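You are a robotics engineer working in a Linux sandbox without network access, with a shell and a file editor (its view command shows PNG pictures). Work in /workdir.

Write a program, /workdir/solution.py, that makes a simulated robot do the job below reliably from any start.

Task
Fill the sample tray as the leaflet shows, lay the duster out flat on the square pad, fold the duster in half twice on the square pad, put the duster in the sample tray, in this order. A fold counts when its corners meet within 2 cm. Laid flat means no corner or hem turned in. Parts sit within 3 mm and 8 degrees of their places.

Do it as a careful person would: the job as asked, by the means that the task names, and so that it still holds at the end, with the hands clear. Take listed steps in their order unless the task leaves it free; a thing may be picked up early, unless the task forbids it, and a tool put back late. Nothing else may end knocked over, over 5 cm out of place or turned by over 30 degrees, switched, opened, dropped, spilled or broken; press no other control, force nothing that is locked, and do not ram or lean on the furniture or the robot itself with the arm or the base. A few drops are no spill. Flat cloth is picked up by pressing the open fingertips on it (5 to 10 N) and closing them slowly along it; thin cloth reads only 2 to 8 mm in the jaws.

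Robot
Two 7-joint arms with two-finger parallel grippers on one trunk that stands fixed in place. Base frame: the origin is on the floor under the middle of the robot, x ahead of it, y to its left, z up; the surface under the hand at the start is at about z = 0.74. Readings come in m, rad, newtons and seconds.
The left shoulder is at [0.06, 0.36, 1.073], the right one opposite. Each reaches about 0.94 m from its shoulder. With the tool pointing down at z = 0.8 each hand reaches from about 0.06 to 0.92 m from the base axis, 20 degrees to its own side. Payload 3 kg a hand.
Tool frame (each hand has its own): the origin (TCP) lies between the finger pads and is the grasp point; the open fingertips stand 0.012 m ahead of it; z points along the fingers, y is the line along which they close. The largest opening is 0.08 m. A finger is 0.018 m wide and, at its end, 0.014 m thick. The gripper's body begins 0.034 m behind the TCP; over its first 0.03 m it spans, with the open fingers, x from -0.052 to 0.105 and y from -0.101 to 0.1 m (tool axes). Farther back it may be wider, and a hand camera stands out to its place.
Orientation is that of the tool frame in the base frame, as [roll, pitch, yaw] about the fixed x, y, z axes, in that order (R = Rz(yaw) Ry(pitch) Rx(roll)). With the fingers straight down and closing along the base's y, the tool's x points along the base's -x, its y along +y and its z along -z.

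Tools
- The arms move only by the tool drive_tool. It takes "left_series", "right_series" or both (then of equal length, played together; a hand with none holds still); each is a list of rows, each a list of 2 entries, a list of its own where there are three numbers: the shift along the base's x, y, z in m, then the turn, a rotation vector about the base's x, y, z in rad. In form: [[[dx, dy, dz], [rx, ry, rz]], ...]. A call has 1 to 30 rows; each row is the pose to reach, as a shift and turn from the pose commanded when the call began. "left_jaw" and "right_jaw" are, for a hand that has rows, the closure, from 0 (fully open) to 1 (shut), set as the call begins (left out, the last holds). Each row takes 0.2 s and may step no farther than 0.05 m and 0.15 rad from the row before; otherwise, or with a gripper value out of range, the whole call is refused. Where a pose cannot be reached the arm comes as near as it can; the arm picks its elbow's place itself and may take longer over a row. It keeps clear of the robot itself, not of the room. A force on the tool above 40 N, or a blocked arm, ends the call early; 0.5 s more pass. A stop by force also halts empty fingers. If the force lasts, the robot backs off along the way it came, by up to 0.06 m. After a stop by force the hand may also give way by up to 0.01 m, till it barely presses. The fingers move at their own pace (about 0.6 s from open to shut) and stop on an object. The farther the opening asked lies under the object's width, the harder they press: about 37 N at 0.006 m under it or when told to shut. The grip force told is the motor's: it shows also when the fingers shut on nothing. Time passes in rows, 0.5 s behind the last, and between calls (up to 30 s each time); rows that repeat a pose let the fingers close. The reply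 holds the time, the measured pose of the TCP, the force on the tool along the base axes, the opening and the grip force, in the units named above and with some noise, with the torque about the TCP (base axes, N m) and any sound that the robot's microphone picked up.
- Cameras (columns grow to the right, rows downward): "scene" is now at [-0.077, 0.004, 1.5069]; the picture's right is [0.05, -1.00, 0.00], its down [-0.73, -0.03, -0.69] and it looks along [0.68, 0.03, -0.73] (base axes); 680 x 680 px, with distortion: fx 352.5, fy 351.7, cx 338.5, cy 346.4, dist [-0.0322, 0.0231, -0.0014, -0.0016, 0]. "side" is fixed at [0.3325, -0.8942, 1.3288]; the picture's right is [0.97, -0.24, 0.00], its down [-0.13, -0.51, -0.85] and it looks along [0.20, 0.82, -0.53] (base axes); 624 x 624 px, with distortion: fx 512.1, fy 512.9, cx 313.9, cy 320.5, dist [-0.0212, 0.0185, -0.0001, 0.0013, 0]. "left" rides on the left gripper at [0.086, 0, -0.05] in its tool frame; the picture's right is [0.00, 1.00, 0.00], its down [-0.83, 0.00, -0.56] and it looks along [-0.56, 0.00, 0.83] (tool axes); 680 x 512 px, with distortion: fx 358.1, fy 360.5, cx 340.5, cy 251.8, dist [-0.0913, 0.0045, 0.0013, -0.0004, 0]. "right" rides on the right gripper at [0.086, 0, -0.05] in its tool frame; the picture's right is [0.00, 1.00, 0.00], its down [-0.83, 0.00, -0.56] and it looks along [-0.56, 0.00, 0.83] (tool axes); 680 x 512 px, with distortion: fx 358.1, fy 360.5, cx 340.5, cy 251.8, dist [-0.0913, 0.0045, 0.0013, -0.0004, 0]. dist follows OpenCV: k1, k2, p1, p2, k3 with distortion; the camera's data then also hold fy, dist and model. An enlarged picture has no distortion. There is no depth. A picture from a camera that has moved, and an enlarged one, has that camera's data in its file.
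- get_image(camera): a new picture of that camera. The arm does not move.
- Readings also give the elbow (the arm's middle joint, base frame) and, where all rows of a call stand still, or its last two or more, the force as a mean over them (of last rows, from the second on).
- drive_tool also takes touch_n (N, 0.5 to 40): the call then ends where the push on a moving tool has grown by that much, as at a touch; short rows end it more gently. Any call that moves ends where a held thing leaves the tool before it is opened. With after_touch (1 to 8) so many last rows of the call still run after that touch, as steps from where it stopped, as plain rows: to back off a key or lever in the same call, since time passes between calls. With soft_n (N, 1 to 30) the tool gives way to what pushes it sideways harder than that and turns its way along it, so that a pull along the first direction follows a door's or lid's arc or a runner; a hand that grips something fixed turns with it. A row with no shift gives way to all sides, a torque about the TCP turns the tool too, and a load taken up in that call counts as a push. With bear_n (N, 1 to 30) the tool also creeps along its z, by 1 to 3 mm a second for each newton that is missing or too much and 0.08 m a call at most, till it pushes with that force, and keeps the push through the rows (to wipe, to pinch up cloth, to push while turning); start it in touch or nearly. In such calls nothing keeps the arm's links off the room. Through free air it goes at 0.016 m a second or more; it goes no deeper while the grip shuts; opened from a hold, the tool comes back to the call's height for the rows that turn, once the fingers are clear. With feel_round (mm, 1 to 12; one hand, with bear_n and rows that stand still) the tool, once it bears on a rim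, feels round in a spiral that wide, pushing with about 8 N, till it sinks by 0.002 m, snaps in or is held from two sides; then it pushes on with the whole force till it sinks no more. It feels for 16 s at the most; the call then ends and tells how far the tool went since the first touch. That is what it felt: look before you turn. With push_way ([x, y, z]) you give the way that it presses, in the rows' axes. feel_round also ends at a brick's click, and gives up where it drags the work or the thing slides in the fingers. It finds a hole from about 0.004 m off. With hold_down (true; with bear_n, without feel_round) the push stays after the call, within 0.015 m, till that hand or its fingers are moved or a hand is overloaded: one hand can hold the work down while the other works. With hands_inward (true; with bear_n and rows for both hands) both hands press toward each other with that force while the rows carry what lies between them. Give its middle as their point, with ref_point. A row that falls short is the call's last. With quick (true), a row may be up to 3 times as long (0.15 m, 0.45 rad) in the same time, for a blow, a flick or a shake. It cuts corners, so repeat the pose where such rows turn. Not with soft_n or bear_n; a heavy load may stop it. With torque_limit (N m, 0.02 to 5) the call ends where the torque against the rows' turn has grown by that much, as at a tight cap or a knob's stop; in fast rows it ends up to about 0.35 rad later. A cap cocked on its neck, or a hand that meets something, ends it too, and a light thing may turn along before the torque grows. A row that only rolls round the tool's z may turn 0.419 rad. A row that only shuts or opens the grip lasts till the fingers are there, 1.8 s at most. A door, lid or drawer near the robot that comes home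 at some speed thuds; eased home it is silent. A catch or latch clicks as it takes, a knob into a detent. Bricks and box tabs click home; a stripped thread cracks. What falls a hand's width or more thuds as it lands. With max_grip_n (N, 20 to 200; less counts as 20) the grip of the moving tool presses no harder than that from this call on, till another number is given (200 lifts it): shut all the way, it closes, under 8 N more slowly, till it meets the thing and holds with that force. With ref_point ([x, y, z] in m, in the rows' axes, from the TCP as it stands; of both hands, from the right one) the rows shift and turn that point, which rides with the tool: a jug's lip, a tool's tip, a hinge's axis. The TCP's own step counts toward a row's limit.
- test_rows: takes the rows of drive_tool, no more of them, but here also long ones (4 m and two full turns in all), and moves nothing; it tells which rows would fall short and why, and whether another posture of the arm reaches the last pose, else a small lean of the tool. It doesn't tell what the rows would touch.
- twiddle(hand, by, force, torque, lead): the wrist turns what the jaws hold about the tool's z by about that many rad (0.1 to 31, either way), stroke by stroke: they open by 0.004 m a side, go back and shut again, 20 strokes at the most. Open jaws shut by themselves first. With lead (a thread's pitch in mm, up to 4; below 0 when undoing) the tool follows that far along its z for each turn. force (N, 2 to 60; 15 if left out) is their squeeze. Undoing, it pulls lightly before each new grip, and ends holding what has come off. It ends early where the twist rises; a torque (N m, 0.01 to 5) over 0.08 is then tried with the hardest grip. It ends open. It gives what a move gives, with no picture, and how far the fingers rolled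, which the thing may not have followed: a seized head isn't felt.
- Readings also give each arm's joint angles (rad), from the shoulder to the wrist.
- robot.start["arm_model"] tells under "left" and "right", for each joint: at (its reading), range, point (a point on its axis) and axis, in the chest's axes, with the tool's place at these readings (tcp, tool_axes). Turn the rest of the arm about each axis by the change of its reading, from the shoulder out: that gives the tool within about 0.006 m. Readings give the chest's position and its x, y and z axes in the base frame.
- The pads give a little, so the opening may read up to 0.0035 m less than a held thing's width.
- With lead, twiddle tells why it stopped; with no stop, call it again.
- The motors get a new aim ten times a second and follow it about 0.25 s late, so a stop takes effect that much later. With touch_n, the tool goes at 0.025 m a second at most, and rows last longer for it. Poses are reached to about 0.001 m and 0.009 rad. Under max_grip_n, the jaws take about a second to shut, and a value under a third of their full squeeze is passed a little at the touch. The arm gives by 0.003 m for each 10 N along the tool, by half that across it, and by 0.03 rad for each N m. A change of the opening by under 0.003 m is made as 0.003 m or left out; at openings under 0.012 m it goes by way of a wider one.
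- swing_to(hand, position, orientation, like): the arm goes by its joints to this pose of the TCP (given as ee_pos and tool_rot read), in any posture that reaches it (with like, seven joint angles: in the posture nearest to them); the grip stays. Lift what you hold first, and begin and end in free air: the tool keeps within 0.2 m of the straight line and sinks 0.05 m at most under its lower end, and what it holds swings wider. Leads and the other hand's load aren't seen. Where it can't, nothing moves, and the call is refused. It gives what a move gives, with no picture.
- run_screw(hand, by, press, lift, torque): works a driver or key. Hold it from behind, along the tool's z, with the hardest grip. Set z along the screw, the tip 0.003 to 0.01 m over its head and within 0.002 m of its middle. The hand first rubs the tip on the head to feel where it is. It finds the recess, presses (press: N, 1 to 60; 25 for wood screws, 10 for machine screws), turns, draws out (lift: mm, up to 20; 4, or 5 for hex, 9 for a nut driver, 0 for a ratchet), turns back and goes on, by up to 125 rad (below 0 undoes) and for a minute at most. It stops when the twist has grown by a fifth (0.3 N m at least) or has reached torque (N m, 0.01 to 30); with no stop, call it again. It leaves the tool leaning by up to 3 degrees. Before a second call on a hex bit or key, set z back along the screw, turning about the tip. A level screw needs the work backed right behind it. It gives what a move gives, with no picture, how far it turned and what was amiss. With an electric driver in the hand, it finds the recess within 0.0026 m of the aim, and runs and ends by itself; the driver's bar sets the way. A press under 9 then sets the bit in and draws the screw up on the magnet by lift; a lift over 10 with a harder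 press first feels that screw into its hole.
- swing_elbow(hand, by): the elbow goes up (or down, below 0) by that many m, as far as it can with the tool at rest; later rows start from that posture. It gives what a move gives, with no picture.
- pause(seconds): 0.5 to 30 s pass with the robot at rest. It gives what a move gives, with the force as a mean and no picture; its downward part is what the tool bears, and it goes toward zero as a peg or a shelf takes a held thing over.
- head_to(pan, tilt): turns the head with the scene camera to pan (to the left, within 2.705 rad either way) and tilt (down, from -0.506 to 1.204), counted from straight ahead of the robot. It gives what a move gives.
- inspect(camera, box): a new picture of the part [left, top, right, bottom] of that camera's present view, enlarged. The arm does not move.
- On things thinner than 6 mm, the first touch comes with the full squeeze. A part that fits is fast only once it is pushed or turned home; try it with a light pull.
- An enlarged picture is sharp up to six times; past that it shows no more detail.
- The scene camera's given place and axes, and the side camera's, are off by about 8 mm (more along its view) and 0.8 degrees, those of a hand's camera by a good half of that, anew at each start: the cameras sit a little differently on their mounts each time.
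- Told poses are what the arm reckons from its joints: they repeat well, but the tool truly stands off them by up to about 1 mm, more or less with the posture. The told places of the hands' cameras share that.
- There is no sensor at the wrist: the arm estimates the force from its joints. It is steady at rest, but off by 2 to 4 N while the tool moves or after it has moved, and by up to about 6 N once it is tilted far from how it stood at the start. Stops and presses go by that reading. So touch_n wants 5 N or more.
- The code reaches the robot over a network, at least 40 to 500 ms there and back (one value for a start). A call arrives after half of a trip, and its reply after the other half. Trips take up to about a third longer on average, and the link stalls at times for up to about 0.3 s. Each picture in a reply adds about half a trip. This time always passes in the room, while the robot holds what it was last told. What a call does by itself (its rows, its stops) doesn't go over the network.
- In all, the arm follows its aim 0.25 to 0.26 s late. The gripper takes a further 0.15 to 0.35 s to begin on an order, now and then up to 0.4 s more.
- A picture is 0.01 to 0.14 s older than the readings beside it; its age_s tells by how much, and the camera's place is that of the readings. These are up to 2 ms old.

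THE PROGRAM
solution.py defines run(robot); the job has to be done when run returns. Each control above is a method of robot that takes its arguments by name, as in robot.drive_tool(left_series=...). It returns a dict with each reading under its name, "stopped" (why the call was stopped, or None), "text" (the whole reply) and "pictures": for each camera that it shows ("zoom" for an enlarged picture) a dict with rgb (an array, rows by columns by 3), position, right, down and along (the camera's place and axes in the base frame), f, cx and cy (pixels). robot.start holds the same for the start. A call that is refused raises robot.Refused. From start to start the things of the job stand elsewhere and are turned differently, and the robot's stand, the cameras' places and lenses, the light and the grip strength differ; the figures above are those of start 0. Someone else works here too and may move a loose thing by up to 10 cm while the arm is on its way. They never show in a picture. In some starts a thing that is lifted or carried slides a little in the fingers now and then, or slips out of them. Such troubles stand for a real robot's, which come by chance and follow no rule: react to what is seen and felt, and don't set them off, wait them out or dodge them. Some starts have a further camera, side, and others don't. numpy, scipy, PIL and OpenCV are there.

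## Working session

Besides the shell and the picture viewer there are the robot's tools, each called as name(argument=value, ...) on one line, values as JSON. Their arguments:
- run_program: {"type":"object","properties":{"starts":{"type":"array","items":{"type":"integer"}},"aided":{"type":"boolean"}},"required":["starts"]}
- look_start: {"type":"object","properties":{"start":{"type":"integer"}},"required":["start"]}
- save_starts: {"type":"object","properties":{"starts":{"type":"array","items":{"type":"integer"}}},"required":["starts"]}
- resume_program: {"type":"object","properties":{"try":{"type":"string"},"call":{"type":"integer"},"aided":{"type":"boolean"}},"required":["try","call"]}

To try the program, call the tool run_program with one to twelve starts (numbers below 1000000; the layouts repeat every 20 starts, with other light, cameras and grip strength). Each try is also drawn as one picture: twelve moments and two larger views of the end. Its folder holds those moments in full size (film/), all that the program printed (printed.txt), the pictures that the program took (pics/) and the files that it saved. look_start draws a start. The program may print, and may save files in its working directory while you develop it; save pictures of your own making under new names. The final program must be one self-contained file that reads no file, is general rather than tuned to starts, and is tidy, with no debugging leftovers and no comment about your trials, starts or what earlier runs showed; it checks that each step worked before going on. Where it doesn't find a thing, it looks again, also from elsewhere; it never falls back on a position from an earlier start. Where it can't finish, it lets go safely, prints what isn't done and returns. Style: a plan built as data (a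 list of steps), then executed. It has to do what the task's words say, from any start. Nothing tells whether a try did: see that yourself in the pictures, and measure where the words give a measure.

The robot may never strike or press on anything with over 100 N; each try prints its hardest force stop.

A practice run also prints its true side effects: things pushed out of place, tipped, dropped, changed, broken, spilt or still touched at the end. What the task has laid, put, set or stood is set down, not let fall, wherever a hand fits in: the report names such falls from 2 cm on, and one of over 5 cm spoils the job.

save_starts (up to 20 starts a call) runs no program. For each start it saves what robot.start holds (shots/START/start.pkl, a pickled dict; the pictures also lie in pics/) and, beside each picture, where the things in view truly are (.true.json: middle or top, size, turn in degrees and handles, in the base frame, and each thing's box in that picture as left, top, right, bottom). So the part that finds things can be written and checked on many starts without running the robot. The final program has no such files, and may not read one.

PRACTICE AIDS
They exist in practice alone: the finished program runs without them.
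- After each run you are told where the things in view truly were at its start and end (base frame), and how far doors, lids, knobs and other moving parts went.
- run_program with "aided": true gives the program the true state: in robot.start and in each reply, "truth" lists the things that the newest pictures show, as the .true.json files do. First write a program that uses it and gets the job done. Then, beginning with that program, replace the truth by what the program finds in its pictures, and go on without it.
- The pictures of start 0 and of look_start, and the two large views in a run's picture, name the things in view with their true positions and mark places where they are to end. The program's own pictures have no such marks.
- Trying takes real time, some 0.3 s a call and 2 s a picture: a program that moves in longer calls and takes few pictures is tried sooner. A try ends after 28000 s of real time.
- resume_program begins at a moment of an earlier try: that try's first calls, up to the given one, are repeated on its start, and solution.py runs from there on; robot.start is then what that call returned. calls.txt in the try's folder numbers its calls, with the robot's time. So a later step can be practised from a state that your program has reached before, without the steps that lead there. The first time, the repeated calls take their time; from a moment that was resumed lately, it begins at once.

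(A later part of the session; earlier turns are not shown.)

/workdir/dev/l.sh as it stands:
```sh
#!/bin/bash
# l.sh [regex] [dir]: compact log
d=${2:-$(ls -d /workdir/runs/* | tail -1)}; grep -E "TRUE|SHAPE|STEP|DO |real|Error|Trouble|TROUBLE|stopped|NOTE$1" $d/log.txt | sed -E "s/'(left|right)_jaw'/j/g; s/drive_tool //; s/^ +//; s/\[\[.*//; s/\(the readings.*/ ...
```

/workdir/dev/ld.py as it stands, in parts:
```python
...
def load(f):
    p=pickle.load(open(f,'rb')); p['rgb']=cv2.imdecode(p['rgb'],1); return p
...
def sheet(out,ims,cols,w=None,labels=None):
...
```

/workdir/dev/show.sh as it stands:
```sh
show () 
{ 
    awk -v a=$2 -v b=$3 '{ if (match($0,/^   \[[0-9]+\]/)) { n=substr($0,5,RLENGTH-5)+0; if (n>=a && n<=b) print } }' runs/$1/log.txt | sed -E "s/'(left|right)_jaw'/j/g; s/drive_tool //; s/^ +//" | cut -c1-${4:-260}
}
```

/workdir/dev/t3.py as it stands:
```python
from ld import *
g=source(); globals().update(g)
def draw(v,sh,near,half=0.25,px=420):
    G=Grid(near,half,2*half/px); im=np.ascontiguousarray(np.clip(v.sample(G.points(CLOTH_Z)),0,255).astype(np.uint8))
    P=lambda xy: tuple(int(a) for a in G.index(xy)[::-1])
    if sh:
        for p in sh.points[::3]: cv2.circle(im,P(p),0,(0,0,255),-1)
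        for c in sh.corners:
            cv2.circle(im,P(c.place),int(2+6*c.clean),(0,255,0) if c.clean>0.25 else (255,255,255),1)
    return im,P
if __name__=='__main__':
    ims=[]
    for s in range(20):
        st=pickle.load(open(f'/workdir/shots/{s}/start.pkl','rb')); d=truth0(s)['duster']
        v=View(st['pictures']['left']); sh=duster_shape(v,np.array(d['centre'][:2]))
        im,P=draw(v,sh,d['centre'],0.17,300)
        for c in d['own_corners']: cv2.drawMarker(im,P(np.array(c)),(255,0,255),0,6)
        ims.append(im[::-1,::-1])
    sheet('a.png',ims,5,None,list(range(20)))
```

```bash
cd /workdir; for s in 3 9 10 5; do echo "== $s"; W=170 dev/l.sh "|Laying" runs/037_start$s | paste -sd'\n' | sed -E 's/ \[ ?0\.[0-9 .-]+\]$//' | awk '/^SHAPE/{printf "%s ",$0; next}{print}' | sed 's/TRUE  open/| T/; s/SHAPE //'; done
```

```text
== 3
STEP lay_flat 22
[27] t=51 0.334 size [216 153] sides [188 158 146 111] clean [0.0, 0.5, 0.0, 0.5] n19 | T 0.34 top 0.783 z [1, 1, 1, 19] d [84, 157, 86, 120, 196, 112] h196 
DO trail
[43] t=95.5 {'touch_n': 5} Lx23 [0.4398, 0.3463, 0.9996] F[-2.3, -1.7, -0.8] o=0.0025/34.6 Rx23 [0.3428, 0.1154, 1.0005] F[2.1, 1.7, 1.1] o=0.0027/6.6 stopped in row 10 (
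[52] t=112 0.874 size [317 303] sides [354 258 274 123] clean [0.3, 1.0, 0.6, 0.0] n39 | T 0.13 top 1.126 z [295, 139, 112, 262] d [182, 76, 175, 40, 198, 154] h94 
DO trail
Laying the duster out: the duster is out of reach
TROUBLE lay_flat the duster cannot be seen whole
real 415.14702796936035
== 9
STEP lay_flat 22
[27] t=53 0.380 size [209 175] sides [139 185 172 104] clean [0.0, 0.5, 0.8, 0.0] n8 | T 0.37 top 0.792 z [1, 2, 1, 5] d [79, 146, 171, 136, 168, 194] h194 
DO trail
[43] t=90.8 {'touch_n': 5} Lx17 [0.4333, 0.3274, 0.9997] F[-2.2, -1.6, -0.3] o=0.002/44.8 Rx17 [0.3095, 0.0329, 1.0008] F[0.2, 3.0, -0.1] o=0.0021/45.2 stopped in row 11 
[50] t=103 0.617 size [264 255] sides [290 105 236 254] clean [0.4, 0.0, 0.8, 1.0] n9 | T 0.62 top 0.765 z [8, 6, 3, 1] d [259, 243, 151, 238, 102, 364] h364 
DO lay
[62] t=136 0.956 size [265 267] sides [259 258 252 266] clean [0.9, 0.9, 0.6, 0.9] n3 | T 0.96 top 0.757 z [13, 10, 10, 13] d [256, 266, 248, 257, 365, 361] h365 
DO comb_lengthwise
[70] t=149 0.963 size [264 267] sides [262 262 249 267] clean [1.0, 0.8, 0.6, 1.0] n2 | T 0.96 top 0.752 z [3, 9, 10, 11] d [262, 267, 249, 263, 371, 364] h371 
[78] t=164 0.982 size [268 268] sides [265 265 253 268] clean [0.9, 0.9, 0.7, 0.9] n3 | T 0.97 top 0.754 z [6, 8, 10, 14] d [265, 268, 251, 263, 374, 366] h374 
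DO brush_lengthwise
[89] t=190 0.986 size [267 268] sides [267 265 260 268] clean [1.0, 0.8, 1.0, 1.0] n2 | T 0.97 top 0.754 z [6, 8, 10, 13] d [265, 268, 258, 264, 374, 372] h374 
STEP fold_once 89
[103] t=220 0.507 size [136 274] sides [134 266 129 272] clean [0.7, 0.9, 0.8, 0.7] n2 | T 0.5 top 0.757 z [4, 10, 17, 3] d [11, 268, 16, 267, 272, 262] h272 
STEP fold_twice 103
[117] t=246 0.282 size [144 152] sides [131 126 122 149] clean [0.9, 0.6, 0.5, 0.0] n1 | T 0.28 top 0.77 z [3, 5, 30, 16] d [34, 31, 15, 20, 34, 23] h34 
[123] t=258 0.286 size [144 160] sides [130 126 119 161] clean [0.9, 0.6, 0.5, 0.3] n1 | T 0.28 top 0.765 z [3, 4, 19, 7] d [42, 23, 12, 24, 30, 20] h42 
TROUBLE fold_twice the corners do not meet
STEP stow 123
[136] t=284 0.275 size [138 161] sides [118 143 111 160] clean [0.7, 0.5, 0.3, 0.0] n7 | T 0.29 top 0.778 z [6, 8, 22, 13] d [36, 27, 25, 26, 50, 22] h47 
TROUBLE stow it does not lie folded in the bay
real 737.5081481933594
== 10
STEP lay_flat 22
[27] t=48 0.341 size [196 176] sides [193 177 155  75] clean [0.0, 0.6, 0.8, 0.0] n15 | T 0.35 top 0.803 z [1, 1, 1, 1] d [100, 159, 161, 135, 216, 171] h216 
DO trail
[43] t=87.2 {'touch_n': 5} Lx18 [0.4306, 0.4217, 0.9997] F[-1.5, -3.0, -0.6] o=0.002/43.1 Rx18 [0.3129, 0.1425, 1.0005] F[-0.1, 3.1, -1.4] o=0.002/42.9 stopped in row 10 
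[50] t=100 0.570 size [244 262] sides [ 79 260 237 264] clean [0.8, 0.0, 0.2, 1.0] n12 | T 0.58 top 0.78 z [6, 3, 4, 2] d [266, 205, 156, 232, 101, 308] h308 
DO lay
[62] t=130 0.960 size [264 264] sides [255 258 252 254] clean [1.0, 0.5, 0.9, 0.3] n1 | T 0.97 top 0.758 z [12, 8, 9, 18] d [256, 258, 252, 248, 366, 351] h366 
[70] t=144 0.970 size [267 266] sides [261 255 248 259] clean [1.0, 0.5, 0.8, 0.4] n1 | T 0.97 top 0.758 z [14, 9, 9, 18] d [256, 257, 256, 246, 366, 352] h366 
DO iron_corners
[82] t=166.7 {} Lx2 [0.335, 0.2506, 0.7555] F[-0.7, 0.7, 7.9] o=0.0/33.4 stopped in row 1 (left hand): the force on the tool passed its limit at 40 N 
[85] t=171 0.971 size [266 266] sides [264 263 254 266] clean [0.9, 0.8, 0.8, 0.9] n2 | T 0.97 top 0.754 z [14, 8, 9, 10] d [263, 264, 264, 254, 366, 373] h373 
DO comb_lengthwise
[93] t=185 0.965 size [263 269] sides [262 262 254 266] clean [0.9, 0.9, 0.8, 0.8] n2 | T 0.98 top 0.752 z [12, 6, 9, 10] d [264, 263, 264, 252, 365, 373] h373 
[101] t=200 0.977 size [267 266] sides [265 264 255 266] clean [0.9, 0.8, 0.8, 0.9] n3 | T 0.99 top 0.754 z [14, 8, 9, 11] d [264, 265, 265, 253, 367, 373] h373 
DO brush_lengthwise
[112] t=224 0.979 size [266 266] sides [264 263 260 266] clean [0.9, 0.9, 1.0, 0.9] n3 | T 1.0 top 0.754 z [14, 8, 9, 11] d [264, 265, 265, 257, 370, 373] h373 
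STEP fold_once 112
[126] t=254 0.499 size [135 269] sides [134 263 132 269] clean [0.9, 0.9, 0.9, 0.8] n2 | T 0.5 top 0.76 z [3, 3, 11, 20] d [268, 9, 264, 18, 267, 266] h268 
STEP fold_twice 126
[140] t=285 0.260 size [139 137] sides [134 132 129 135] clean [0.9, 0.9, 0.9, 0.3] n1 | T 0.27 top 0.764 z [9, 8, 3, 24] d [7, 10, 26, 16, 17, 18] h16 
[146] t=297 0.260 size [139 137] sides [134 132 130 134] clean [0.9, 0.9, 0.9, 0.4] n1 | T 0.27 top 0.762 z [8, 7, 3, 22] d [7, 9, 24, 15, 16, 17] h15 
STEP stow 146
[159] t=325 0.249 size [138 137] sides [119 124 139 136] clean [0.8, 0.6, 0.5, 1.0] n4 | T 0.27 top 0.768 z [12, 12, 6, 25] d [3, 13, 33, 21, 14, 20] h27 
[165] t=334 0.247 size [138 137] sides [119 124 139 135] clean [0.8, 0.6, 0.5, 0.9] n4 | T 0.27 top 0.768 z [12, 11, 6, 24] d [3, 13, 31, 19, 14, 18] h25 
real 815.021950006485
== 5
STEP lay_flat 22
[27] t=46 0.390 size [234 159] sides [180 136 176 113] clean [0.0, 0.4, 0.0, 0.6] n2 | T 0.39 top 0.783 z [1, 1, 1, 1] d [81, 164, 145, 105, 191, 151] h191 
DO trail
[43] t=85.8 {'touch_n': 5} Lx18 [0.4255, 0.4602, 0.9996] F[0.8, -1.5, 1.5] o=0.005/7.3 Rx18 [0.3164, 0.2017, 1.0004] F[0.9, 1.7, 0.0] o=0.0023/40.1 stopped in row 8 (left
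[50] t=97 0.454 size [176 350] sides [  0 351  27 342] clean [0.0, 0.0, 0.0, 0.0] n0 | T 0.47 top 0.776 z [1, 13, 11, 5] d [116, 261, 259, 194, 348, 86] h348 
DO lay
[62] t=124 0.863 size [263 260] sides [235 244 264 261] clean [0.9, 0.0, 0.9, 1.0] n20 | T 0.88 top 0.763 z [3, 9, 6, 2] d [264, 236, 249, 266, 373, 344] h373 
[70] t=136 0.941 size [266 265] sides [253 257 265 264] clean [0.9, 0.3, 0.9, 0.9] n9 | T 0.95 top 0.759 z [3, 7, 14, 5] d [266, 249, 261, 267, 377, 361] h377 
DO iron_corners
[79] t=150 0.940 size [263 264] sides [257 252 262 257] clean [0.9, 0.8, 0.9, 0.9] n2 | T 0.95 top 0.752 z [3, 7, 3, 5] d [258, 258, 252, 263, 371, 357] h371 
DO comb_lengthwise
[87] t=162 0.949 size [263 265] sides [255 252 263 260] clean [0.9, 0.8, 0.9, 0.9] n2 | T 0.96 top 0.751 z [3, 7, 1, 1] d [260, 257, 253, 267, 370, 364] h370 
[95] t=176 0.961 size [265 265] sides [259 252 264 262] clean [0.9, 0.7, 0.9, 0.9] n2 | T 0.98 top 0.754 z [3, 7, 7, 4] d [262, 258, 260, 268, 376, 365] h376 
DO comb_sideways
[103] t=189 0.956 size [264 265] sides [256 252 264 262] clean [0.9, 0.5, 0.9, 0.9] n3 | T 0.98 top 0.754 z [1, 7, 9, 2] d [263, 256, 262, 268, 377, 365] h377 
[111] t=201 0.962 size [263 268] sides [258 253 263 262] clean [0.9, 0.5, 0.9, 0.9] n2 | T 0.98 top 0.755 z [3, 7, 10, 4] d [264, 257, 262, 266, 376, 366] h376 
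DO brush_sideways
[122] t=223 0.947 size [265 263] sides [255 253 264 258] clean [0.9, 0.8, 0.9, 0.9] n1 | T 0.96 top 0.753 z [3, 6, 3, 4] d [260, 257, 253, 267, 372, 362] h372 
DO brush_lengthwise
[133] t=248 0.950 size [272 266] sides [263 256 263 261] clean [0.9, 0.5, 0.9, 0.9] n5 | T 0.96 top 0.754 z [3, 7, 12, 4] d [262, 260, 259, 265, 380, 360] h380 
DO lay
[145] t=272 0.970 size [268 266] sides [261 262 257 263] clean [1.0, 0.9, 0.9, 0.9] n1 | T 0.98 top 0.753 z [13, 4, 6, 3] d [262, 262, 265, 256, 373, 366] h373 
[153] t=286 0.974 size [271 265] sides [264 265 255 262] clean [0.9, 0.9, 0.9, 0.9] n2 | T 0.98 top 0.755 z [15, 7, 8, 3] d [263, 263, 264, 255, 372, 367] h372 
DO comb_lengthwise
[161] t=300 0.974 size [267 266] sides [260 265 261 262] clean [1.0, 0.8, 0.9, 0.9] n1 | T 0.98 top 0.752 z [11, 1, 8, 3] d [266, 263, 265, 260, 375, 370] h375 
[169] t=315 0.972 size [270 265] sides [262 263 261 262] clean [0.9, 0.8, 0.9, 0.9] n2 | T 0.98 top 0.753 z [13, 3, 8, 3] d [263, 264, 267, 260, 376, 369] h376 
[177] t=327 0.981 size [268 267] sides [259 266 262 263] clean [0.9, 0.9, 0.9, 0.9] n1 | T 0.99 top 0.754 z [13, 3, 8, 3] d [266, 261, 267, 260, 375, 371] h375 
STEP fold_once 177
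[191] t=356 0.504 size [134 272] sides [132 268 130 265] clean [0.9, 0.8, 0.9, 0.5] n2 | T 0.51 top 0.755 z [3, 4, 9, 6] d [267, 7, 268, 7, 272, 263] h272 
STEP fold_twice 191
[195] t=364.2 {'bear_n': 12, j: 1.0} Lx3 [0.4584, 0.1763, 0.7575] F[0.0, 0.6, 1.1] o=0.0317/0.0 stopped in row 1 (left hand): the force on the tool passed its limit at 40
[205] t=381 0.272 size [139 151] sides [131 133 130 134] clean [0.9, 0.9, 0.9, 0.0] n0 | T 0.28 top 0.76 z [3, 7, 5, 9] d [33, 4, 13, 24, 36, 10] h35 
[211] t=393 0.275 size [140 151] sides [133 132 132 133] clean [0.9, 0.9, 0.9, 0.0] n1 | T 0.28 top 0.76 z [3, 5, 4, 7] d [31, 5, 12, 23, 35, 10] h35 
TROUBLE fold_twice the corners do not meet
STEP stow 211
[224] t=418 0.251 size [137 142] sides [126 121 136 131] clean [0.9, 0.7, 0.9, 0.3] n1 | T 0.26 top 0.767 z [10, 10, 7, 11] d [25, 13, 20, 31, 24, 8] h31 
[230] t=426 0.251 size [136 142] sides [126 121 136 132] clean [0.9, 0.7, 0.9, 0.3] n1 | T 0.26 top 0.767 z [10, 10, 8, 11] d [25, 12, 20, 33, 23, 9] h33 
real 979.9146113395691
```

```bash
cd /workdir; cat src/d_survey.py; cat dev/looks.py dev/seq.py dev/ends.py dev/zoomc.py dev/rs.sh; cat dev/xlib.py | head -40
```

```text
# ---------------------------------------------------------------- getting one's bearings

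class Job:
    """The robot and what it has found out so far."""

    def __init__(self, robot):
        self.body = Body(robot)
        self.tray = self.pad = self.leaflet = self.duster = None
        self.loose = {}
        self.seated = set()


def rise(job, hands, z):
    """Lift those of the hands that are under z straight up."""
    low = {hand: [job.body.pose(hand).level(z)] for hand in hands if job.body.pose(hand).position[2] < z - 0.005}
    if low:
        job.body.drive(low)


def resting_pose(hand):
    position = [0.38, OUTWARD[hand] * 0.60, 1.03]
    return Pose(position, -OUTWARD[hand] * 0.7)


def park(job, *hands):
    away = [hand for hand in hands if distance(job.body.pose(hand).position, resting_pose(hand).position) > 0.02]
    if away:
        rise(job, away, 0.87)
        job.body.drive({hand: [resting_pose(hand)] for hand in away}, opening=MAX_OPENING)


def look_from(job, hand, pose):
    if not job.body.move(hand, pose, opening=MAX_OPENING):
        raise Trouble(f"the {hand} camera cannot get to its viewpoint")
    return job.body.view(hand)


def find_furniture(job):
    """Find the tray, the pad and the leaflet roughly, with the head's camera."""
    park(job, *HANDS)
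    for pan, tilt in ((0.0, 0.87), (-0.3, 0.8), (0.3, 0.8), (0.0, 1.0)):
        job.body.call("head_to", pan=pan, tilt=tilt)
        view = job.body.view("scene")
        found = spot_tray(view), spot_pad(view), spot_leaflet(view)
        if all(frame is not None for frame in found):
            job.tray, job.pad, job.leaflet = found
            return
    raise Trouble("the tray, the pad and the leaflet are not all in sight")


def sight_marks(job, hand, see, frame, z, viewpoints):
    """Look at a thing from several sides, which tells both its frame and how the hand's camera sits."""
    sightings = []
    for target, height, yaw, slant in viewpoints:
        view = look_from(job, hand, looking_pose(at_height(placed(target, frame), z), height, yaw, slant))
        marks = see(view, frame)
        if len(marks) >= 4:
            sightings.append((view.picture, marks))
    fit = calibrate(sightings, frame, z) if len(sightings) >= 3 else None
    if fit is None:
        raise Trouble(f"the views of the {hand} camera do not agree")
    job.body.camera_error[hand] = fit[0]
    return fit[1]


def measure_pad(job):
    park(job, "right")
    job.pad = sight_marks(job, "left", see_pad_edges, job.pad, PAD_Z, (
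        ((0.0, 0.12), 0.38, 0.9, 0.15), ((0.05, 0.0), 0.38, 0.0, 0.15),
        ((-0.08, -0.03), 0.36, -1.5, 0.15), ((0.10, -0.03), 0.36, -1.5, 0.15)))


def measure_tray(job):
    park(job, "left")
    job.tray = sight_marks(job, "right", see_rings, job.tray, RING_Z, (
        ((-0.105, 0.0), 0.25, -1.1, 0.2), ((-0.09, 0.06), 0.22, 0.0, 0.25), ((-0.09, -0.07), 0.22, 0.0, 0.25),
        ((-0.09, 0.0), 0.22, 1.5, 0.25)))


def measure_leaflet(job):
    """Look at the leaflet's lower edge, which the hand has to keep clear of."""
    for half, height in ((0.05, 0.34), (0.14, 0.38)):
        view = look_from(job, "right", looking_pose(at_height(job.leaflet, TABLE_Z), height, 0.0, 0.5))
        frame = spot_leaflet(view, job.leaflet, half, high=0.4)
        if frame is not None:
            job.leaflet = frame
            return
    raise Trouble("the leaflet is not where it was")


import sys,re
from t3 import *
def errs(d):
    for l in open(d+'/log.txt'):
        if l.startswith('frames'):
            m=re.findall(r"'(left|right)': array\(\[([^\]]*)\]",l)
            return {h:np.array([float(x) for x in v.split(',')]) for h,v in m}
def looks(d,half=0.24,px=300):
    E=errs(d); out=[]; L=open(d+'/log.txt').read().split('\n'); last=None; on=False
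    pad=np.array(truth0(int(d.split('start')[1]))['square pad']['top'][:2])
    for l in L:
        if l.startswith('frames'): on=True
        m=re.match(r"\s+\[(\d+)\].*(get_image|inspect) \{'camera': '(left|right)'",l)
        if m and on:
            p=load(f'{d}/p{int(m[1]):03d}.pkl'); v=View(p,E[m[3]]); t=thing(p,'duster')
            c=np.array(t['centre'][:2]) if t else pad
            sh=duster_shape(v,c); im,P=draw(v,sh,c,half,px)
            if t:
                for q in t['own_corners']: cv2.drawMarker(im,P(np.array(q)),(255,0,255),0,6)
            out.append((im[::-1,::-1],f"{d.split('start')[1]}:{m[1]}{m[3][0]} {t['lies_open'] if t else ''} {sh.spread if sh else 0:.2f}"))
    return out
if __name__=='__main__':
    n=int(sys.argv[2]); px=int(sys.argv[3]); ims=[];lb=[]
    for s in sys.argv[4:]:
        o=looks(f'/workdir/runs/{sys.argv[1]}_start{s}',px=px)
        o=o[:n] if n>0 else o[n:]
        o+=[(np.zeros((px,px,3)),'')]*(abs(n)-len(o))
        ims+=[a for a,b in o]; lb+=[b for a,b in o]
    sheet('a.png',ims,abs(n),None,lb)
import sys,os
from looks import *
# seq.py RUN|- cols px [cond] [half]: top-down maps for hand cameras, crops around the duster for the scene camera
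d=sorted(glob.glob('/workdir/runs/*'))[-1] if sys.argv[1]=='-' else '/workdir/runs/'+sys.argv[1]
E=errs(d); cols=int(sys.argv[2]); px=int(sys.argv[3]); cond=sys.argv[4] if len(sys.argv)>4 else 'n>3'; half=float(sys.argv[5]) if len(sys.argv)>5 else 0.18
ims=[];lb=[]
for f in sorted(glob.glob(d+'/p[0-9]*.pkl')):
    n=int(f[-7:-4]); p=load(f); cam=p['cam']
    if not eval(cond): continue
    t=thing(p,'duster'); c=np.array(t['centre']) if t else None
    if cam in E and c is not None and abs(p['along'][2])>0.8:
        v=View(p,E[cam]); im,P=draw(v,None,c[:2],half,px)
        for q in t['own_corners']: cv2.drawMarker(im,P(np.array(q)),(255,0,255),0,6)
        im=im[::-1,::-1]
    else: im=cv2.resize(p['rgb'],(px+1,px+1),interpolation=cv2.INTER_AREA) if p['f']>600 or c is None else cv2.getRectSubPix(cv2.resize(p['rgb'],None,fx=px/200,fy=px/200),(px+1,px+1),tuple(float(a) for a in View(p).project(c)*px/200))
    ims.append(im); lb.append(f"{n}{cam[0]}")
sheet('a.png',ims,cols,None,lb)
import sys,os
from looks import *
# ends.py px half run:n ...   (n = -1 for the last picture)
px=int(sys.argv[1]); half=float(sys.argv[2]); ims=[];lb=[]
for a in sys.argv[4:]:
    r,n=a.split(':'); d=glob.glob('/workdir/runs/'+r+'*')[0]; E=errs(d)
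    f=sorted(glob.glob(d+'/p[0-9]*.pkl'))[int(n)] if int(n)<0 else f'{d}/p{int(n):03d}.pkl'
    p=load(f); t=thing(p,'duster'); c=np.array(t['centre'])
    if p['cam'] in E:
        im,P=draw(View(p,E[p['cam']]),None,c[:2],half,px)
        for q in t['own_corners']: cv2.drawMarker(im,P(np.array(q)),(255,0,255),0,6)
        im=im[::-1,::-1]
    else: im=cv2.getRectSubPix(cv2.resize(p['rgb'],None,fx=px/200,fy=px/200),(px+1,px+1),tuple(float(a) for a in View(p).project(c)*px/200))
    ims.append(im); lb.append(a+'/'+f[-7:-4])
sheet('a.png',ims,int(sys.argv[3]),None,lb)
import sys
import os
from looks import *
# zoomc.py RUN_start corner half px cols n1 n2 ...
d='/workdir/runs/'+sys.argv[1]; E=errs(d); k=int(sys.argv[2]); half=float(sys.argv[3]); px=int(sys.argv[4]); cols=int(sys.argv[5])
ims=[];lb=[]
for n in sys.argv[6:]:
    p=load(f'{d}/p{int(n):03d}.pkl'); v=View(p,E[p['cam']]); t=thing(p,'duster'); c=np.array(t['own_corners'][k] if k>=0 else t['centre'])
    im,P=draw(v,None,c[:2],half,px)
    for q in t['own_corners']: cv2.drawMarker(im,P(np.array(q)),(255,0,255),0,6)
    ims.append(im[::-1,::-1]); lb.append(f"{n} z{(c[2]-0.74)*1000:.0f}")
sheet(os.environ.get('OUT','a.png'),ims,cols,None,lb)
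#!/bin/bash
# rs.sh run_dir experiment.py
cd /workdir; rm -rf /tmp/var; mkdir -p /tmp/var; chmod 777 /tmp/var; python dev/ctx.py $1 > /tmp/ctx.py; cat src/*.py dev/devlib.py dev/xlib.py /tmp/ctx.py $2 > solution.py; python -c "import solution"; date +%T
def ridge(job, poses, opening, force, rows=3, **kw):
    b=job.body
    come_down(job, poses, opening)
    b.stay(poses, 7, bear_n=force)
    b.stay(poses, rows, opening=0.0, bear_n=force, **kw)
    b.drive({hand: [b.pose(hand).shifted(UP * 0.012)] for hand in poses}, step=0.006, opening=0.0)
LAND=((-0.165,0.135,0),(-0.15,0.122,0),(-0.09,0.108,0.1),(-0.052,0.088,0.2),(-0.025,0.06,0.3),(-0.008,0.036,0.35),(0,0.026,0.35))
def tip(st,lean): return {h:Pose(p.position,p.yaw,p.lean+lean) for h,p in st.items()}
def sweep(job,hands,way):
    b=job.body
    b.stay(hands,2,opening=0.02)
    P={h:b.pose(h) for h in hands}
    b.drive({h:[Pose(at_height(p.position[:2]+way*0.012,TABLE_Z+0.027),p.yaw),Pose(at_height(p.position[:2]+way*0.025,TABLE_Z+0.027),p.yaw)] for h,p in P.items()},step=0.01)
    b.stay(hands,6,bear_n=6)
    rise(job,hands,HOVER_Z)
def patc(job,hand,corner,out,z0=0.0,force=10,yaw=0.0):
    b=job.body
    st=[Pose(at_height(corner-out*back,PRESS_Z+z0+high),yaw) for back,high in ((0.055,0.05),(0.055,0.026),(0.03,0.014),(0.018,0.004))]
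    b.move(hand,st[0],opening=0.0); b.move(hand,*st[1:],step=0.012)
    b.stay([hand],7,bear_n=force); rise(job,[hand],HOVER_Z+0.02)
```

```bash
cd /workdir; for s in 7 11 0 1; do echo "== $s"; W=170 dev/l.sh "|Laying" runs/037_start$s | sed -E 's/ \[ ?0\.[0-9 .-]+\]$//' | awk '/^SHAPE/{printf "%s %s %s ",$2,$3,$4; next}{print}' | sed -E 's/TRUE  open/| T/; s/top [0-9.]+ //; s/ (Lx|Rx)[0-9]+ .*stopped/ STOP/' | awk '/^STEP fold_once/{f=1} f{print; next} /^DO/{printf "%s; ",$2; next} /\| T/{printf "(%s) ",$6; next} {print}'; done
```

```text
== 7
STEP lay_flat 22
(0.45) trail; [43] t=86.8 {'touch_n': 5} STOP in row 11 (
(0.37) lay; Laying the duster out: the pinch did not take the cloth
(0.37) trail; [78] t=154.7 {'touch_n': 5} STOP in row 9 (
(0.45) lay; (0.39) trail; [113] t=229.3 {'touch_n': 5} STOP in row 4 (righ
(0.18) trail; Laying the duster out: the duster cannot be pinched where it lies
(0.22) trail; [156] t=320.0 {'touch_n': 5} STOP in row 
(0.45) trail; [179] t=372.5 {'touch_n': 5} STOP in row 1
(0.61) lay; (0.93) iron_corners; (0.95) comb_lengthwise; (0.96) (0.97) STEP fold_once 229
[243] t=496 0.500 | T 0.51 z [5, 7, 8, 11] d [265, 6, 259, 15, 271, 253] h271 
STEP fold_twice 243
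[257] t=524 0.261 | T 0.26 z [12, 4, 5, 16] d [9, 9, 12, 15, 13, 17] h14 
[264] t=536 0.262 | T 0.26 z [10, 4, 4, 17] d [7, 8, 13, 16, 13, 17] h14 
STEP stow 264
[277] t=562 0.248 | T 0.26 z [15, 9, 8, 23] d [6, 4, 25, 25, 9, 26] h24 
[283] t=570 0.249 | T 0.26 z [14, 8, 7, 19] d [6, 4, 22, 24, 9, 25] h24 
real 1556.3301916122437
== 11
STEP lay_flat 22
(0.39) trail; [43] t=103.0 {'touch_n': 5} STOP in row 10
(0.41) trail; [66] t=156.2 {'touch_n': 5} STOP in row 9 (lef
(0.26) trail; [89] t=219.8 {'touch_n': 5} STOP in row 12 (
(0.28) trail; [112] t=274.5 {'touch_n': 5} STOP in row 9 (l
(0.26) lay; (0.28) trail; [147] t=365.4 {'touch_n': 5} STOP in row 8 (ri
(0.43) lay; Laying the duster out: the hands cannot get down to the duster
(0.43) trail; [176] t=436.5 {'touch_n': 5} STOP in row 8 
(0.32) trail; [199] t=495.8 {'touch_n': 5} STOP in row 1
(0.49) lay; (0.95) iron_corners; (0.95) (0.98) comb_lengthwise; (0.97) (1.0) STEP fold_once 263
[277] t=669 0.505 | T 0.51 z [3, 3, 18, 15] d [267, 16, 261, 14, 263, 265] h267 
STEP fold_twice 277
[291] t=704 0.253 | T 0.26 z [15, 13, 26, 3] d [7, 16, 26, 14, 16, 17] h14 
[298] t=718 0.253 | T 0.26 z [10, 9, 21, 3] d [7, 15, 19, 9, 12, 14] h13 
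STEP stow 298
[311] t=748 0.242 | T 0.25 z [16, 15, 22, 6] d [9, 16, 23, 10, 16, 12] h16 
[317] t=759 0.242 | T 0.25 z [15, 14, 22, 6] d [8, 15, 22, 9, 15, 11] h15 
real 1946.7383799552917
== 0
STEP lay_flat 22
(0.36) trail; [43] t=84.1 {'touch_n': 5} STOP in row 9 (righ
(0.59) trail; [66] t=141.8 {'touch_n': 5} STOP in row 11 (
(0.41) trail; Laying the duster out: the duster cannot be pinched where it lies
(0.32) trail; [106] t=223.3 {'touch_n': 5} STOP in row 7 (
(0.43) trail; Laying the duster out: the duster cannot be pinched where it lies
(0.32) trail; Laying the duster out: the duster cannot be pinched where it lies
(0.33) trail; Laying the duster out: the duster cannot be pinched where it lies
(0.26) trail; Laying the duster out: the duster cannot be pinched where it lies
(0.38) trail; Laying the duster out: the duster cannot be pinched where it lies
(0.28) trail; Laying the duster out: the duster cannot be pinched where it lies
(0.35) trail; Laying the duster out: the duster cannot be pinched where it lies
(0.26) trail; Laying the duster out: the duster cannot be pinched where it lies
(0.23) trail; [274] t=555.9 {'touch_n': 5} STOP in row 11
(0.53) lay; (0.87) comb_lengthwise; (0.95) (0.97) iron_corners; (0.97) brush_lengthwise; (0.97) iron_corners; (0.97) comb_sideways; (0.97) (0.96) lay; (0.95) iron_corners; (0.96) comb_lengthwise; (0.97) (0.98) brush_lengthwise; (0.98) STEP fold_once 402
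[416] t=824 0.490 | T 0.5 z [17, 13, 3, 12] d [21, 259, 22, 259, 277, 241] h277 
STEP fold_twice 416
[430] t=854 0.260 | T 0.26 z [3, 3, 7, 21] d [11, 8, 23, 21, 10, 25] h18 
[436] t=866 0.261 | T 0.26 z [3, 3, 3, 12] d [11, 4, 20, 13, 9, 22] h20 
STEP stow 436
[449] t=891 0.253 | T 0.27 z [6, 7, 11, 10] d [5, 6, 30, 31, 5, 35] h34 
[455] t=899 0.254 | T 0.27 z [6, 7, 10, 10] d [5, 5, 31, 31, 4, 35] h35 
real 2153.035376548767
== 1
STEP lay_flat 22
(0.36) trail; [43] t=98.2 {'touch_n': 5} STOP in row 8 (ri
Laying the duster out: the duster slipped
(0.26) trail; [67] t=158.3 {'touch_n': 5} STOP in row 8
(0.34) lay; [78] t=180.8 {'bear_n': 7, j: 1.0, j: 1.0} Lx3 [0.6667, 0.3735, 0.7584] F[-1.2, 2.0, 2.9] o=0.0043/40.8 Rx3 [0.6099, 0.1792, 0.7543] F[-0.7, 1.1, 0.5] o=0.0165/0.0 stoppe
(0.32) trail; [102] t=241.0 {'touch_n': 5} STOP in row 9 
(0.38) trail; Laying the duster out: the duster cannot be pinched where it lies
(0.37) trail; [140] t=329.9 {'bear_n': 8, j: 1.0} STOP in row 1 (right hand): the force on the tool passed its limit at 40
[143] t=337.1 {'touch_n': 5} STOP in row 9 (le
(0.49) trail; [163] t=384.2 {'bear_n': 8, j: 1.0} STOP in row 1 (right hand): the force on the tool passed its limit at 4
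[166] t=391.6 {'touch_n': 5} STOP in row 8
(0.44) trail; [190] t=451.1 {'touch_n': 5} STOP in row 10 
(0.39) lay; [201] t=475.2 {'bear_n': 7, j: 1.0, j: 1.0} Lx3 [0.503, 0.3346, 0.7559] F[0.5, 1.7, 1.3] o=0.0023/41.0 Rx3 [0.5947, 0.1354, 0.7542] F[-0.4, 0.9, 0.6] o=0.0026/40.9 stoppe
(0.82) lay; (0.89) comb_lengthwise; (0.93) (0.93) iron_corners; [254] t=592.1 {'bear_n': 10} STOP in row 5 (left hand): the force on the tool passed its limit at 40 N 
(0.93) brush_lengthwise; (0.93) comb_sideways; (0.93) (0.95) iron_corners; [290] t=661.3 {'bear_n': 10} STOP in row 5 (left hand): the force on the tool passed its limit at 40 N 
(0.93) lay; (0.95) iron_corners; (0.95) comb_lengthwise; (0.95) (0.97) comb_sideways; (0.96) (0.97) STEP fold_once 359
[373] t=836 0.495 | T 0.5 z [10, 4, 10, 3] d [262, 23, 264, 17, 280, 247] h280 
STEP fold_twice 373
[387] t=867 0.259 | T 0.27 z [8, 10, 3, 3] d [39, 46, 13, 19, 31, 37] h45 
[393] t=881 0.261 | T 0.27 z [6, 6, 3, 3] d [34, 44, 15, 17, 31, 33] h44 
STEP stow 393
[406] t=910 0.247 | T 0.26 z [17, 13, 8, 10] d [13, 33, 22, 23, 41, 12] h40 
[412] t=919 0.247 | T 0.26 z [15, 12, 6, 10] d [10, 35, 22, 22, 41, 14] h40 
real 2226.4930856227875
```

```bash
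cd /workdir; ls runs/037_start3; . dev/show.sh; show 037_start3 43 60 260
```

```text
calls.txt
film
film.png
log.txt
p003.pkl
p005.pkl
p007.pkl
p009.pkl
p011.pkl
p013.pkl
p016.pkl
p018.pkl
p020.pkl
p022.pkl
p025.pkl
p027.pkl
p036.pkl
p050.pkl
p052.pkl
p054.pkl
p058.pkl
p062.pkl
p066.pkl
p070.pkl
pics
printed.txt
solution.py
[43] t=95.5 {'touch_n': 5} Lx23 [0.4398, 0.3463, 0.9996] F[-2.3, -1.7, -0.8] o=0.0025/34.6 Rx23 [0.3428, 0.1154, 1.0005] F[2.1, 1.7, 1.1] o=0.0027/6.6 stopped in row 10 (left hand): the force on the tool changed by as much as was asked
[44] t=97.9 {} Lx5 [0.4265, 0.3485, 0.9961] F[0.1, -1.9, -1.0] o=0.0025/34.4 Rx5 [0.3315, 0.1235, 0.9948] F[0.5, -0.6, 2.9] o=0.0027/6.4
[45] t=102.5 {} Lx20 [0.6867, 0.2367, 0.7721] F[-0.8, -0.7, 1.6] o=0.0025/34.1 Rx20 [0.5921, 0.014, 0.7726] F[1.0, 0.8, 2.8] o=0.0027/6.3
[46] t=104.1 {j: 0.562, j: 0.562} Lx2 [0.687, 0.2371, 0.7723] F[0.4, 1.8, 0.4] o=0.0355/0.0 Rx2 [0.5921, 0.0137, 0.7723] F[0.1, -0.6, 1.7] o=0.0348/0.0
[47] t=104.9 {} Lx1 [0.6864, 0.2374, 0.8096] F[-0.4, 0.4, -1.2] o=0.0355/0.0 Rx1 [0.5921, 0.0138, 0.8101] F[0.9, -2.5, 1.9] o=0.0348/0.1
[48] t=105.8 {} Lx1 [0.6867, 0.2372, 0.8205] F[-0.6, 0.9, -0.1] o=0.0355/0.0 Rx1 [0.5921, 0.0139, 0.8195] F[2.0, -2.3, 1.0] o=0.0348/0.0
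[49] t=108.9 {j: 0.0, j: 0.0} Lx9 [0.5582, 0.1026, 1.1024] F[-3.0, 0.1, 0.2] o=0.0798/0.0 Rx9 [0.5218, -0.3435, 0.9507] F[1.9, -2.3, 3.1] o=0.0798/0.0
[50] t=108.9 get_image {'camera': 'left'}
[51] t=112.5 {j: 0.0, j: 0.0} Lx9 [0.7256, -0.0885, 1.1021] F[-0.8, 0.4, -1.5] o=0.0796/0.1 Rx9 [0.5197, -0.4563, 0.9501] F[0.9, 0.0, 1.8] o=0.0798/0.0
[52] t=112.5 get_image {'camera': 'left'}
[53] t=114.7 {j: 0.0, j: 0.0} Lx6 [0.6003, 0.0167, 1.1038] F[-1.5, 0.3, -0.7] o=0.0798/0.1 Rx6 [0.5196, -0.3448, 0.9497] F[-0.7, -2.1, 2.2] o=0.0798/0.0
[54] t=114.7 get_image {'camera': 'left'}
[55] t=118.1 {j: 0.0, j: 0.0} Lx16 [0.7334, -0.1276, 1.1016] F[-0.6, -0.9, -1.1] o=0.0798/0.1 Rx16 [0.52, -0.5006, 0.9498] F[0.7, 0.3, 2.4] o=0.0798/0.0 left hand out of reach, approached as far as the arm can: row 11 (row 11: the arm is stretched; short by 0.
[56] t=123.0 {j: 0.0, j: 0.0} Lx19 [0.3799, 0.6004, 1.0297] F[-0.1, 1.4, 1.3] o=0.0798/0.0 Rx19 [0.3799, -0.5997, 1.0297] F[0.8, -0.1, 0.9] o=0.0798/0.1
[57] t=124.1 head_to {'pan': 0.0, 'tilt': 0.87}
[58] t=124.1 get_image {'camera': 'scene'}
[59] t=130.2 {j: 0.0, j: 0.0} Lx30 [0.7855, -0.1259, 1.0991] F[-2.5, -0.8, -1.2] o=0.0798/0.1 Rx30 [0.5151, -0.5243, 0.9538] F[-0.3, -0.9, 2.5] o=0.0798/0.0 left hand out of reach, approached as far as the arm can: row 25 (row 25: the arm is stretched; short b
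[60] t=135.3 {j: 0.0, j: 0.0} Lx19 [0.3796, 0.6004, 1.0305] F[0.0, 0.1, -0.2] o=0.0798/0.2 Rx19 [0.3803, -0.6003, 1.029] F[1.9, 0.5, 2.4] o=0.0798/0.0
```

```bash
cd /workdir/dev; python - <<'E'
from looks import *
ims=[];lb=[]
for n in (27,36,50,52,54,58):
    p=load(f'/workdir/runs/037_start3/p{n:03d}.pkl'); ims.append(cv2.resize(p['rgb'],(440,331))); lb.append(str(n))
sheet('a.png',ims,3,None,lb)
E
```

```text
(no output)
```

View /workdir/view/a.png

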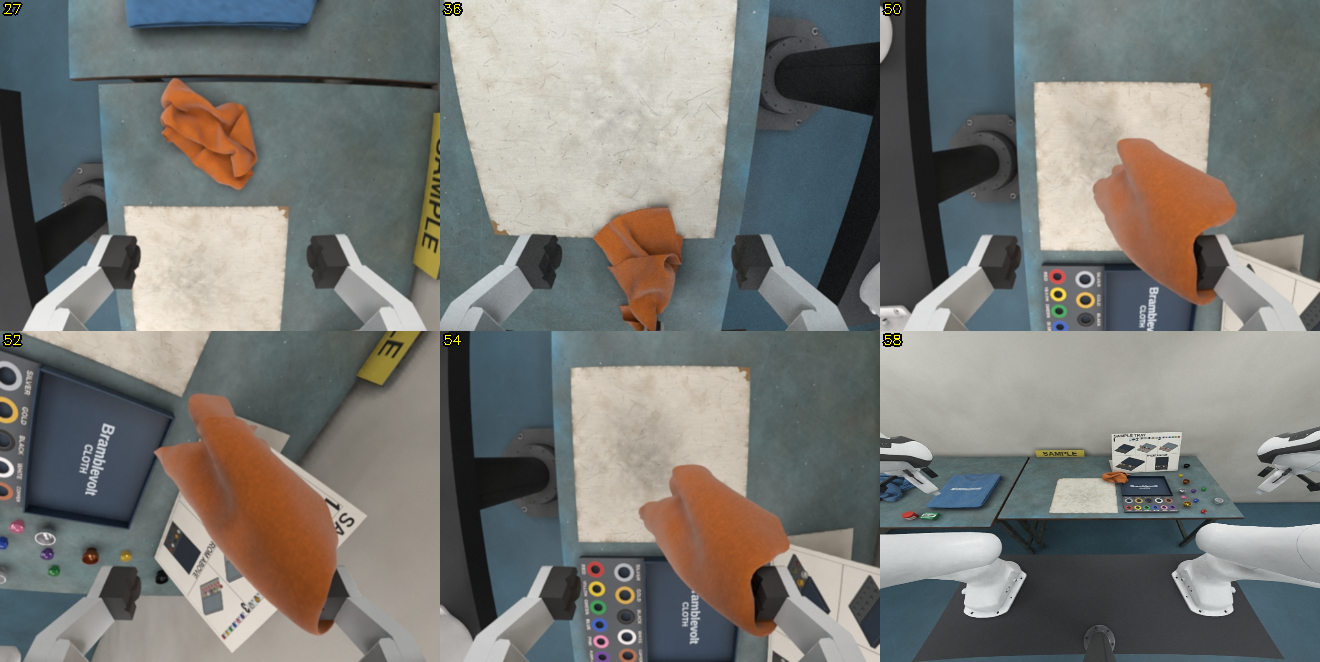

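```bash
cd /workdir; ls runs | tail -32 | tr '\n' ' '; echo; cat dev/h_old.py; sed -n '/^def hem_spots/,/^def best_edge/p' dev/g_old.py
```

```text
023_start8 024_start8 025_start8 026_start8 027_start8 028_start10 028_start13 028_start15 028_start3 028_start4 028_start7 029_start0 029_start10 029_start11 029_start3 029_start5 029_start7 030_start10 031_start10 032_start10 033_start10 034_start10 035_start10 036_start10 037_start0 037_start1 037_start10 037_start11 037_start3 037_start5 037_start7 037_start9 
# ---------------------------------------------------------------- folding the duster

# margin: from a corner to the pinch, along the edge; lean: outward; dip: of the outer finger; z: where the hands open.
Fold = namedtuple("Fold", "pinch margin lean dip z")
FIRST_FOLD = Fold(FINE_PINCH, margin=0.012, lean=0.0, dip=0.0, z=TABLE_Z + 0.023)
SECOND_FOLD = Fold(DOUBLE_PINCH, margin=0.009, lean=0.25, dip=0.03, z=TABLE_Z + 0.028)
STRIP = np.array([DUSTER_SIDE / 2, DUSTER_SIDE])
PACKET = np.array([DUSTER_SIDE / 2, DUSTER_SIDE / 2])


def measures(shape, size, slack=0.013):
    """Whether the outline is that of neatly stacked layers of this length and width."""
    over = 2 * shape.half - size
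    return over.max() < slack and over.min() > -0.012 and shape.spread * DUSTER_SIDE ** 2 > 0.9 * size.prod()


def arc(start, end, height, parts):
    """Stations along an arch from one pair of poses to another."""
    return [{hand: start[hand].toward(end[hand], (part + (1 - np.cos(np.pi * part)) / 2) / 2)
             .shifted(UP * height * np.sin(np.pi * part)) for hand in HANDS} for part in parts]


def corner_ahead(job, hand, expected, way):
    """The duster's corner that lies near an expected place and points this way, as a hand's camera shows it."""
    grid = Grid(expected, 0.04, 0.001)
    cloth = grid.place(np.argwhere(orange_patch(job.body.view(hand), grid, CLOTH_Z)))
    corner = cloth[np.argmax(cloth @ way)] if len(cloth) else None
    if corner is None or distance(corner, expected) > 0.033:
        raise Trouble("the far corners are not where they were")
    print('  AHEAD', hand, (corner - expected) * 1000)
    return corner


def pat(job, corners, way, lean):
    """Stroke outward onto both corners and press them down."""
    across, span = unit(corners[1] - corners[0]), distance(*corners) - 0.024
    stations = [in_line(np.mean(corners, 0) - way * back, across, span, PRESS_Z + high, lean)
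                for back, high in ((0.045, 0.04), (0.045, 0.011), (0.02, 0.005), (0.012, 0.001))]
    job.body.drive(by_hand(stations[:1]), opening=0.0)
    job.body.drive(by_hand(stations[1:]), step=0.012)
    job.body.stay(HANDS, 4, bear_n=8)
    rise(job, HANDS, HOVER_Z)


def fold_over(job, shape, fold):
    """Carry the near edge over onto the far one."""
    near, far = (np.array([shape.tips[i].place for i in pair]) for pair in ((0, 3), (1, 2)))
    across, span = unit(near[1] - near[0]), distance(*near) - 2 * fold.margin
    ahead, flap = -normal(across), fold.pinch.inset + fold.pinch.opening / 2 - 0.001
    poses = in_line(near.mean(0) + ahead * fold.pinch.inset, across, span, lean=fold.lean)
    pinch(job, {hand: Pose(pose.position, pose.yaw, pose.lean - ahead * fold.dip) for hand, pose in poses.items()},
          fold.pinch)

    def landing(corners):
        return in_line(corners.mean(0) - ahead * flap, unit(corners[1] - corners[0]), span, fold.z, fold.lean)

    start, far = {hand: job.body.pose(hand) for hand in HANDS}, far - ahead * 0.008
    carry(job, arc(start, landing(far), 0.072, np.arange(1, 8) / 10), step=0.045, settle=1)
    far = np.array([corner_ahead(job, hand, corner, ahead + across * OUTWARD[hand])
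                    for hand, corner in zip(("right", "left"), far)])
    carry(job, arc(start, landing(far), 0.072, (0.8, 0.9, 1.0)), settle=1)
    let_go(job, HANDS, fold.pinch.opening + 0.004)
    job.body.robot.cloth('released')
    pat(job, far, ahead, fold.lean)


def fold_once(job):
    fold_over(job, job.duster, FIRST_FOLD)
    if not measures(look_at_duster(job, job.pad[:2]), STRIP):
        raise Trouble("the corners do not meet")


def turn_strip(job):
    """Slide the folded duster round by a quarter turn, so that it can be folded away from the robot again."""
    shape, goal = job.duster, home(job) + [0.0, -0.005, -np.pi / 2]
    span, frames = 2 * shape.half[1] - 0.04, np.linspace(shape.frame, goal, 17)
    stations = [in_line(frame[:2], heading(frame[2] + np.pi / 2), span + 0.003 * min(1, i / 4))
                for i, frame in enumerate(frames)]
    press(job, stations[0], MAX_OPENING, 4)
    drag(job, stations[1:])
    shape = look_at_duster(job, job.pad[:2])
    if not (measures(shape, STRIP[::-1]) and on_pad(job, shape)):
        raise Trouble("the fold came apart")


def fold_twice(job):
    for _ in range(3):
        try:
            fold_over(job, job.duster, SECOND_FOLD)
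        except Trouble as trouble:
            print("Second fold:", trouble)
            lay_aside(job)
        if not measures(look_at_duster(job, job.pad[:2]), STRIP[::-1]):
            break
    if not (measures(job.duster, PACKET, 0.017) and on_pad(job, job.duster)):
        raise Trouble("the corners do not meet")


def turn_packet(job):
    """Slide the packet round till its last fold faces the tray."""
    frame = job.duster.frame
    goal = placed((np.clip(within(job.pad, placed(BAY_MIDDLE, job.tray))[0], -0.07, 0.07), -0.06), job.pad)
    press(job, {"left": Pose(at_height(frame, PRESS_Z + 0.003), frame[2] - np.pi / 2)}, MAX_OPENING, 5)
    drag(job, [{"left": Pose(at_height(goal, PRESS_Z), job.tray[2])}], 5)
    if not measures(look_at_duster(job, goal), PACKET, 0.017):
        raise Trouble("the folds came apart")


def stow(job):
    """Take the packet by its fold, draw it over the tray's wall and lay it in the bay."""
    shape = job.duster
    place = placed((0.0, PACKET_PINCH.inset - shape.half[1]), shape.frame)
    pinch(job, {"right": Pose(at_height(place, PRESS_Z), shape.frame[2], -Y * 0.04)}, PACKET_PINCH)
    stations = [Pose(at_height(place - Y * 0.02, TABLE_Z + 0.065), shape.frame[2])]
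    stations += [Pose(at_height(placed(BAY_MIDDLE + Y * aside, job.tray), TABLE_Z + high), job.tray[2])
                 for aside, high in ((0.10, 0.07), (0.03, 0.07), (-0.06, 0.035), (-0.065, 0.027))]
    carry(job, [{"right": station} for station in stations], step=0.02)
    let_go(job, ["right"], 0.04)
    bay = placed(BAY_MIDDLE, job.tray)
    shape = duster_shape(look_from(job, "right", looking_pose(at_height(bay, TABLE_Z), 0.3, 0.0, 0.15)), bay, 0.25,
                         TRAY_FLOOR_Z + 0.005)
    job.body.robot.seen(shape)
    if not (shape and measures(shape, PACKET, 0.02) and box_gap(bay_frame(job), BAY_HALF, shape.points).max() < 0):
        raise Trouble("it does not lie folded in the bay")
```

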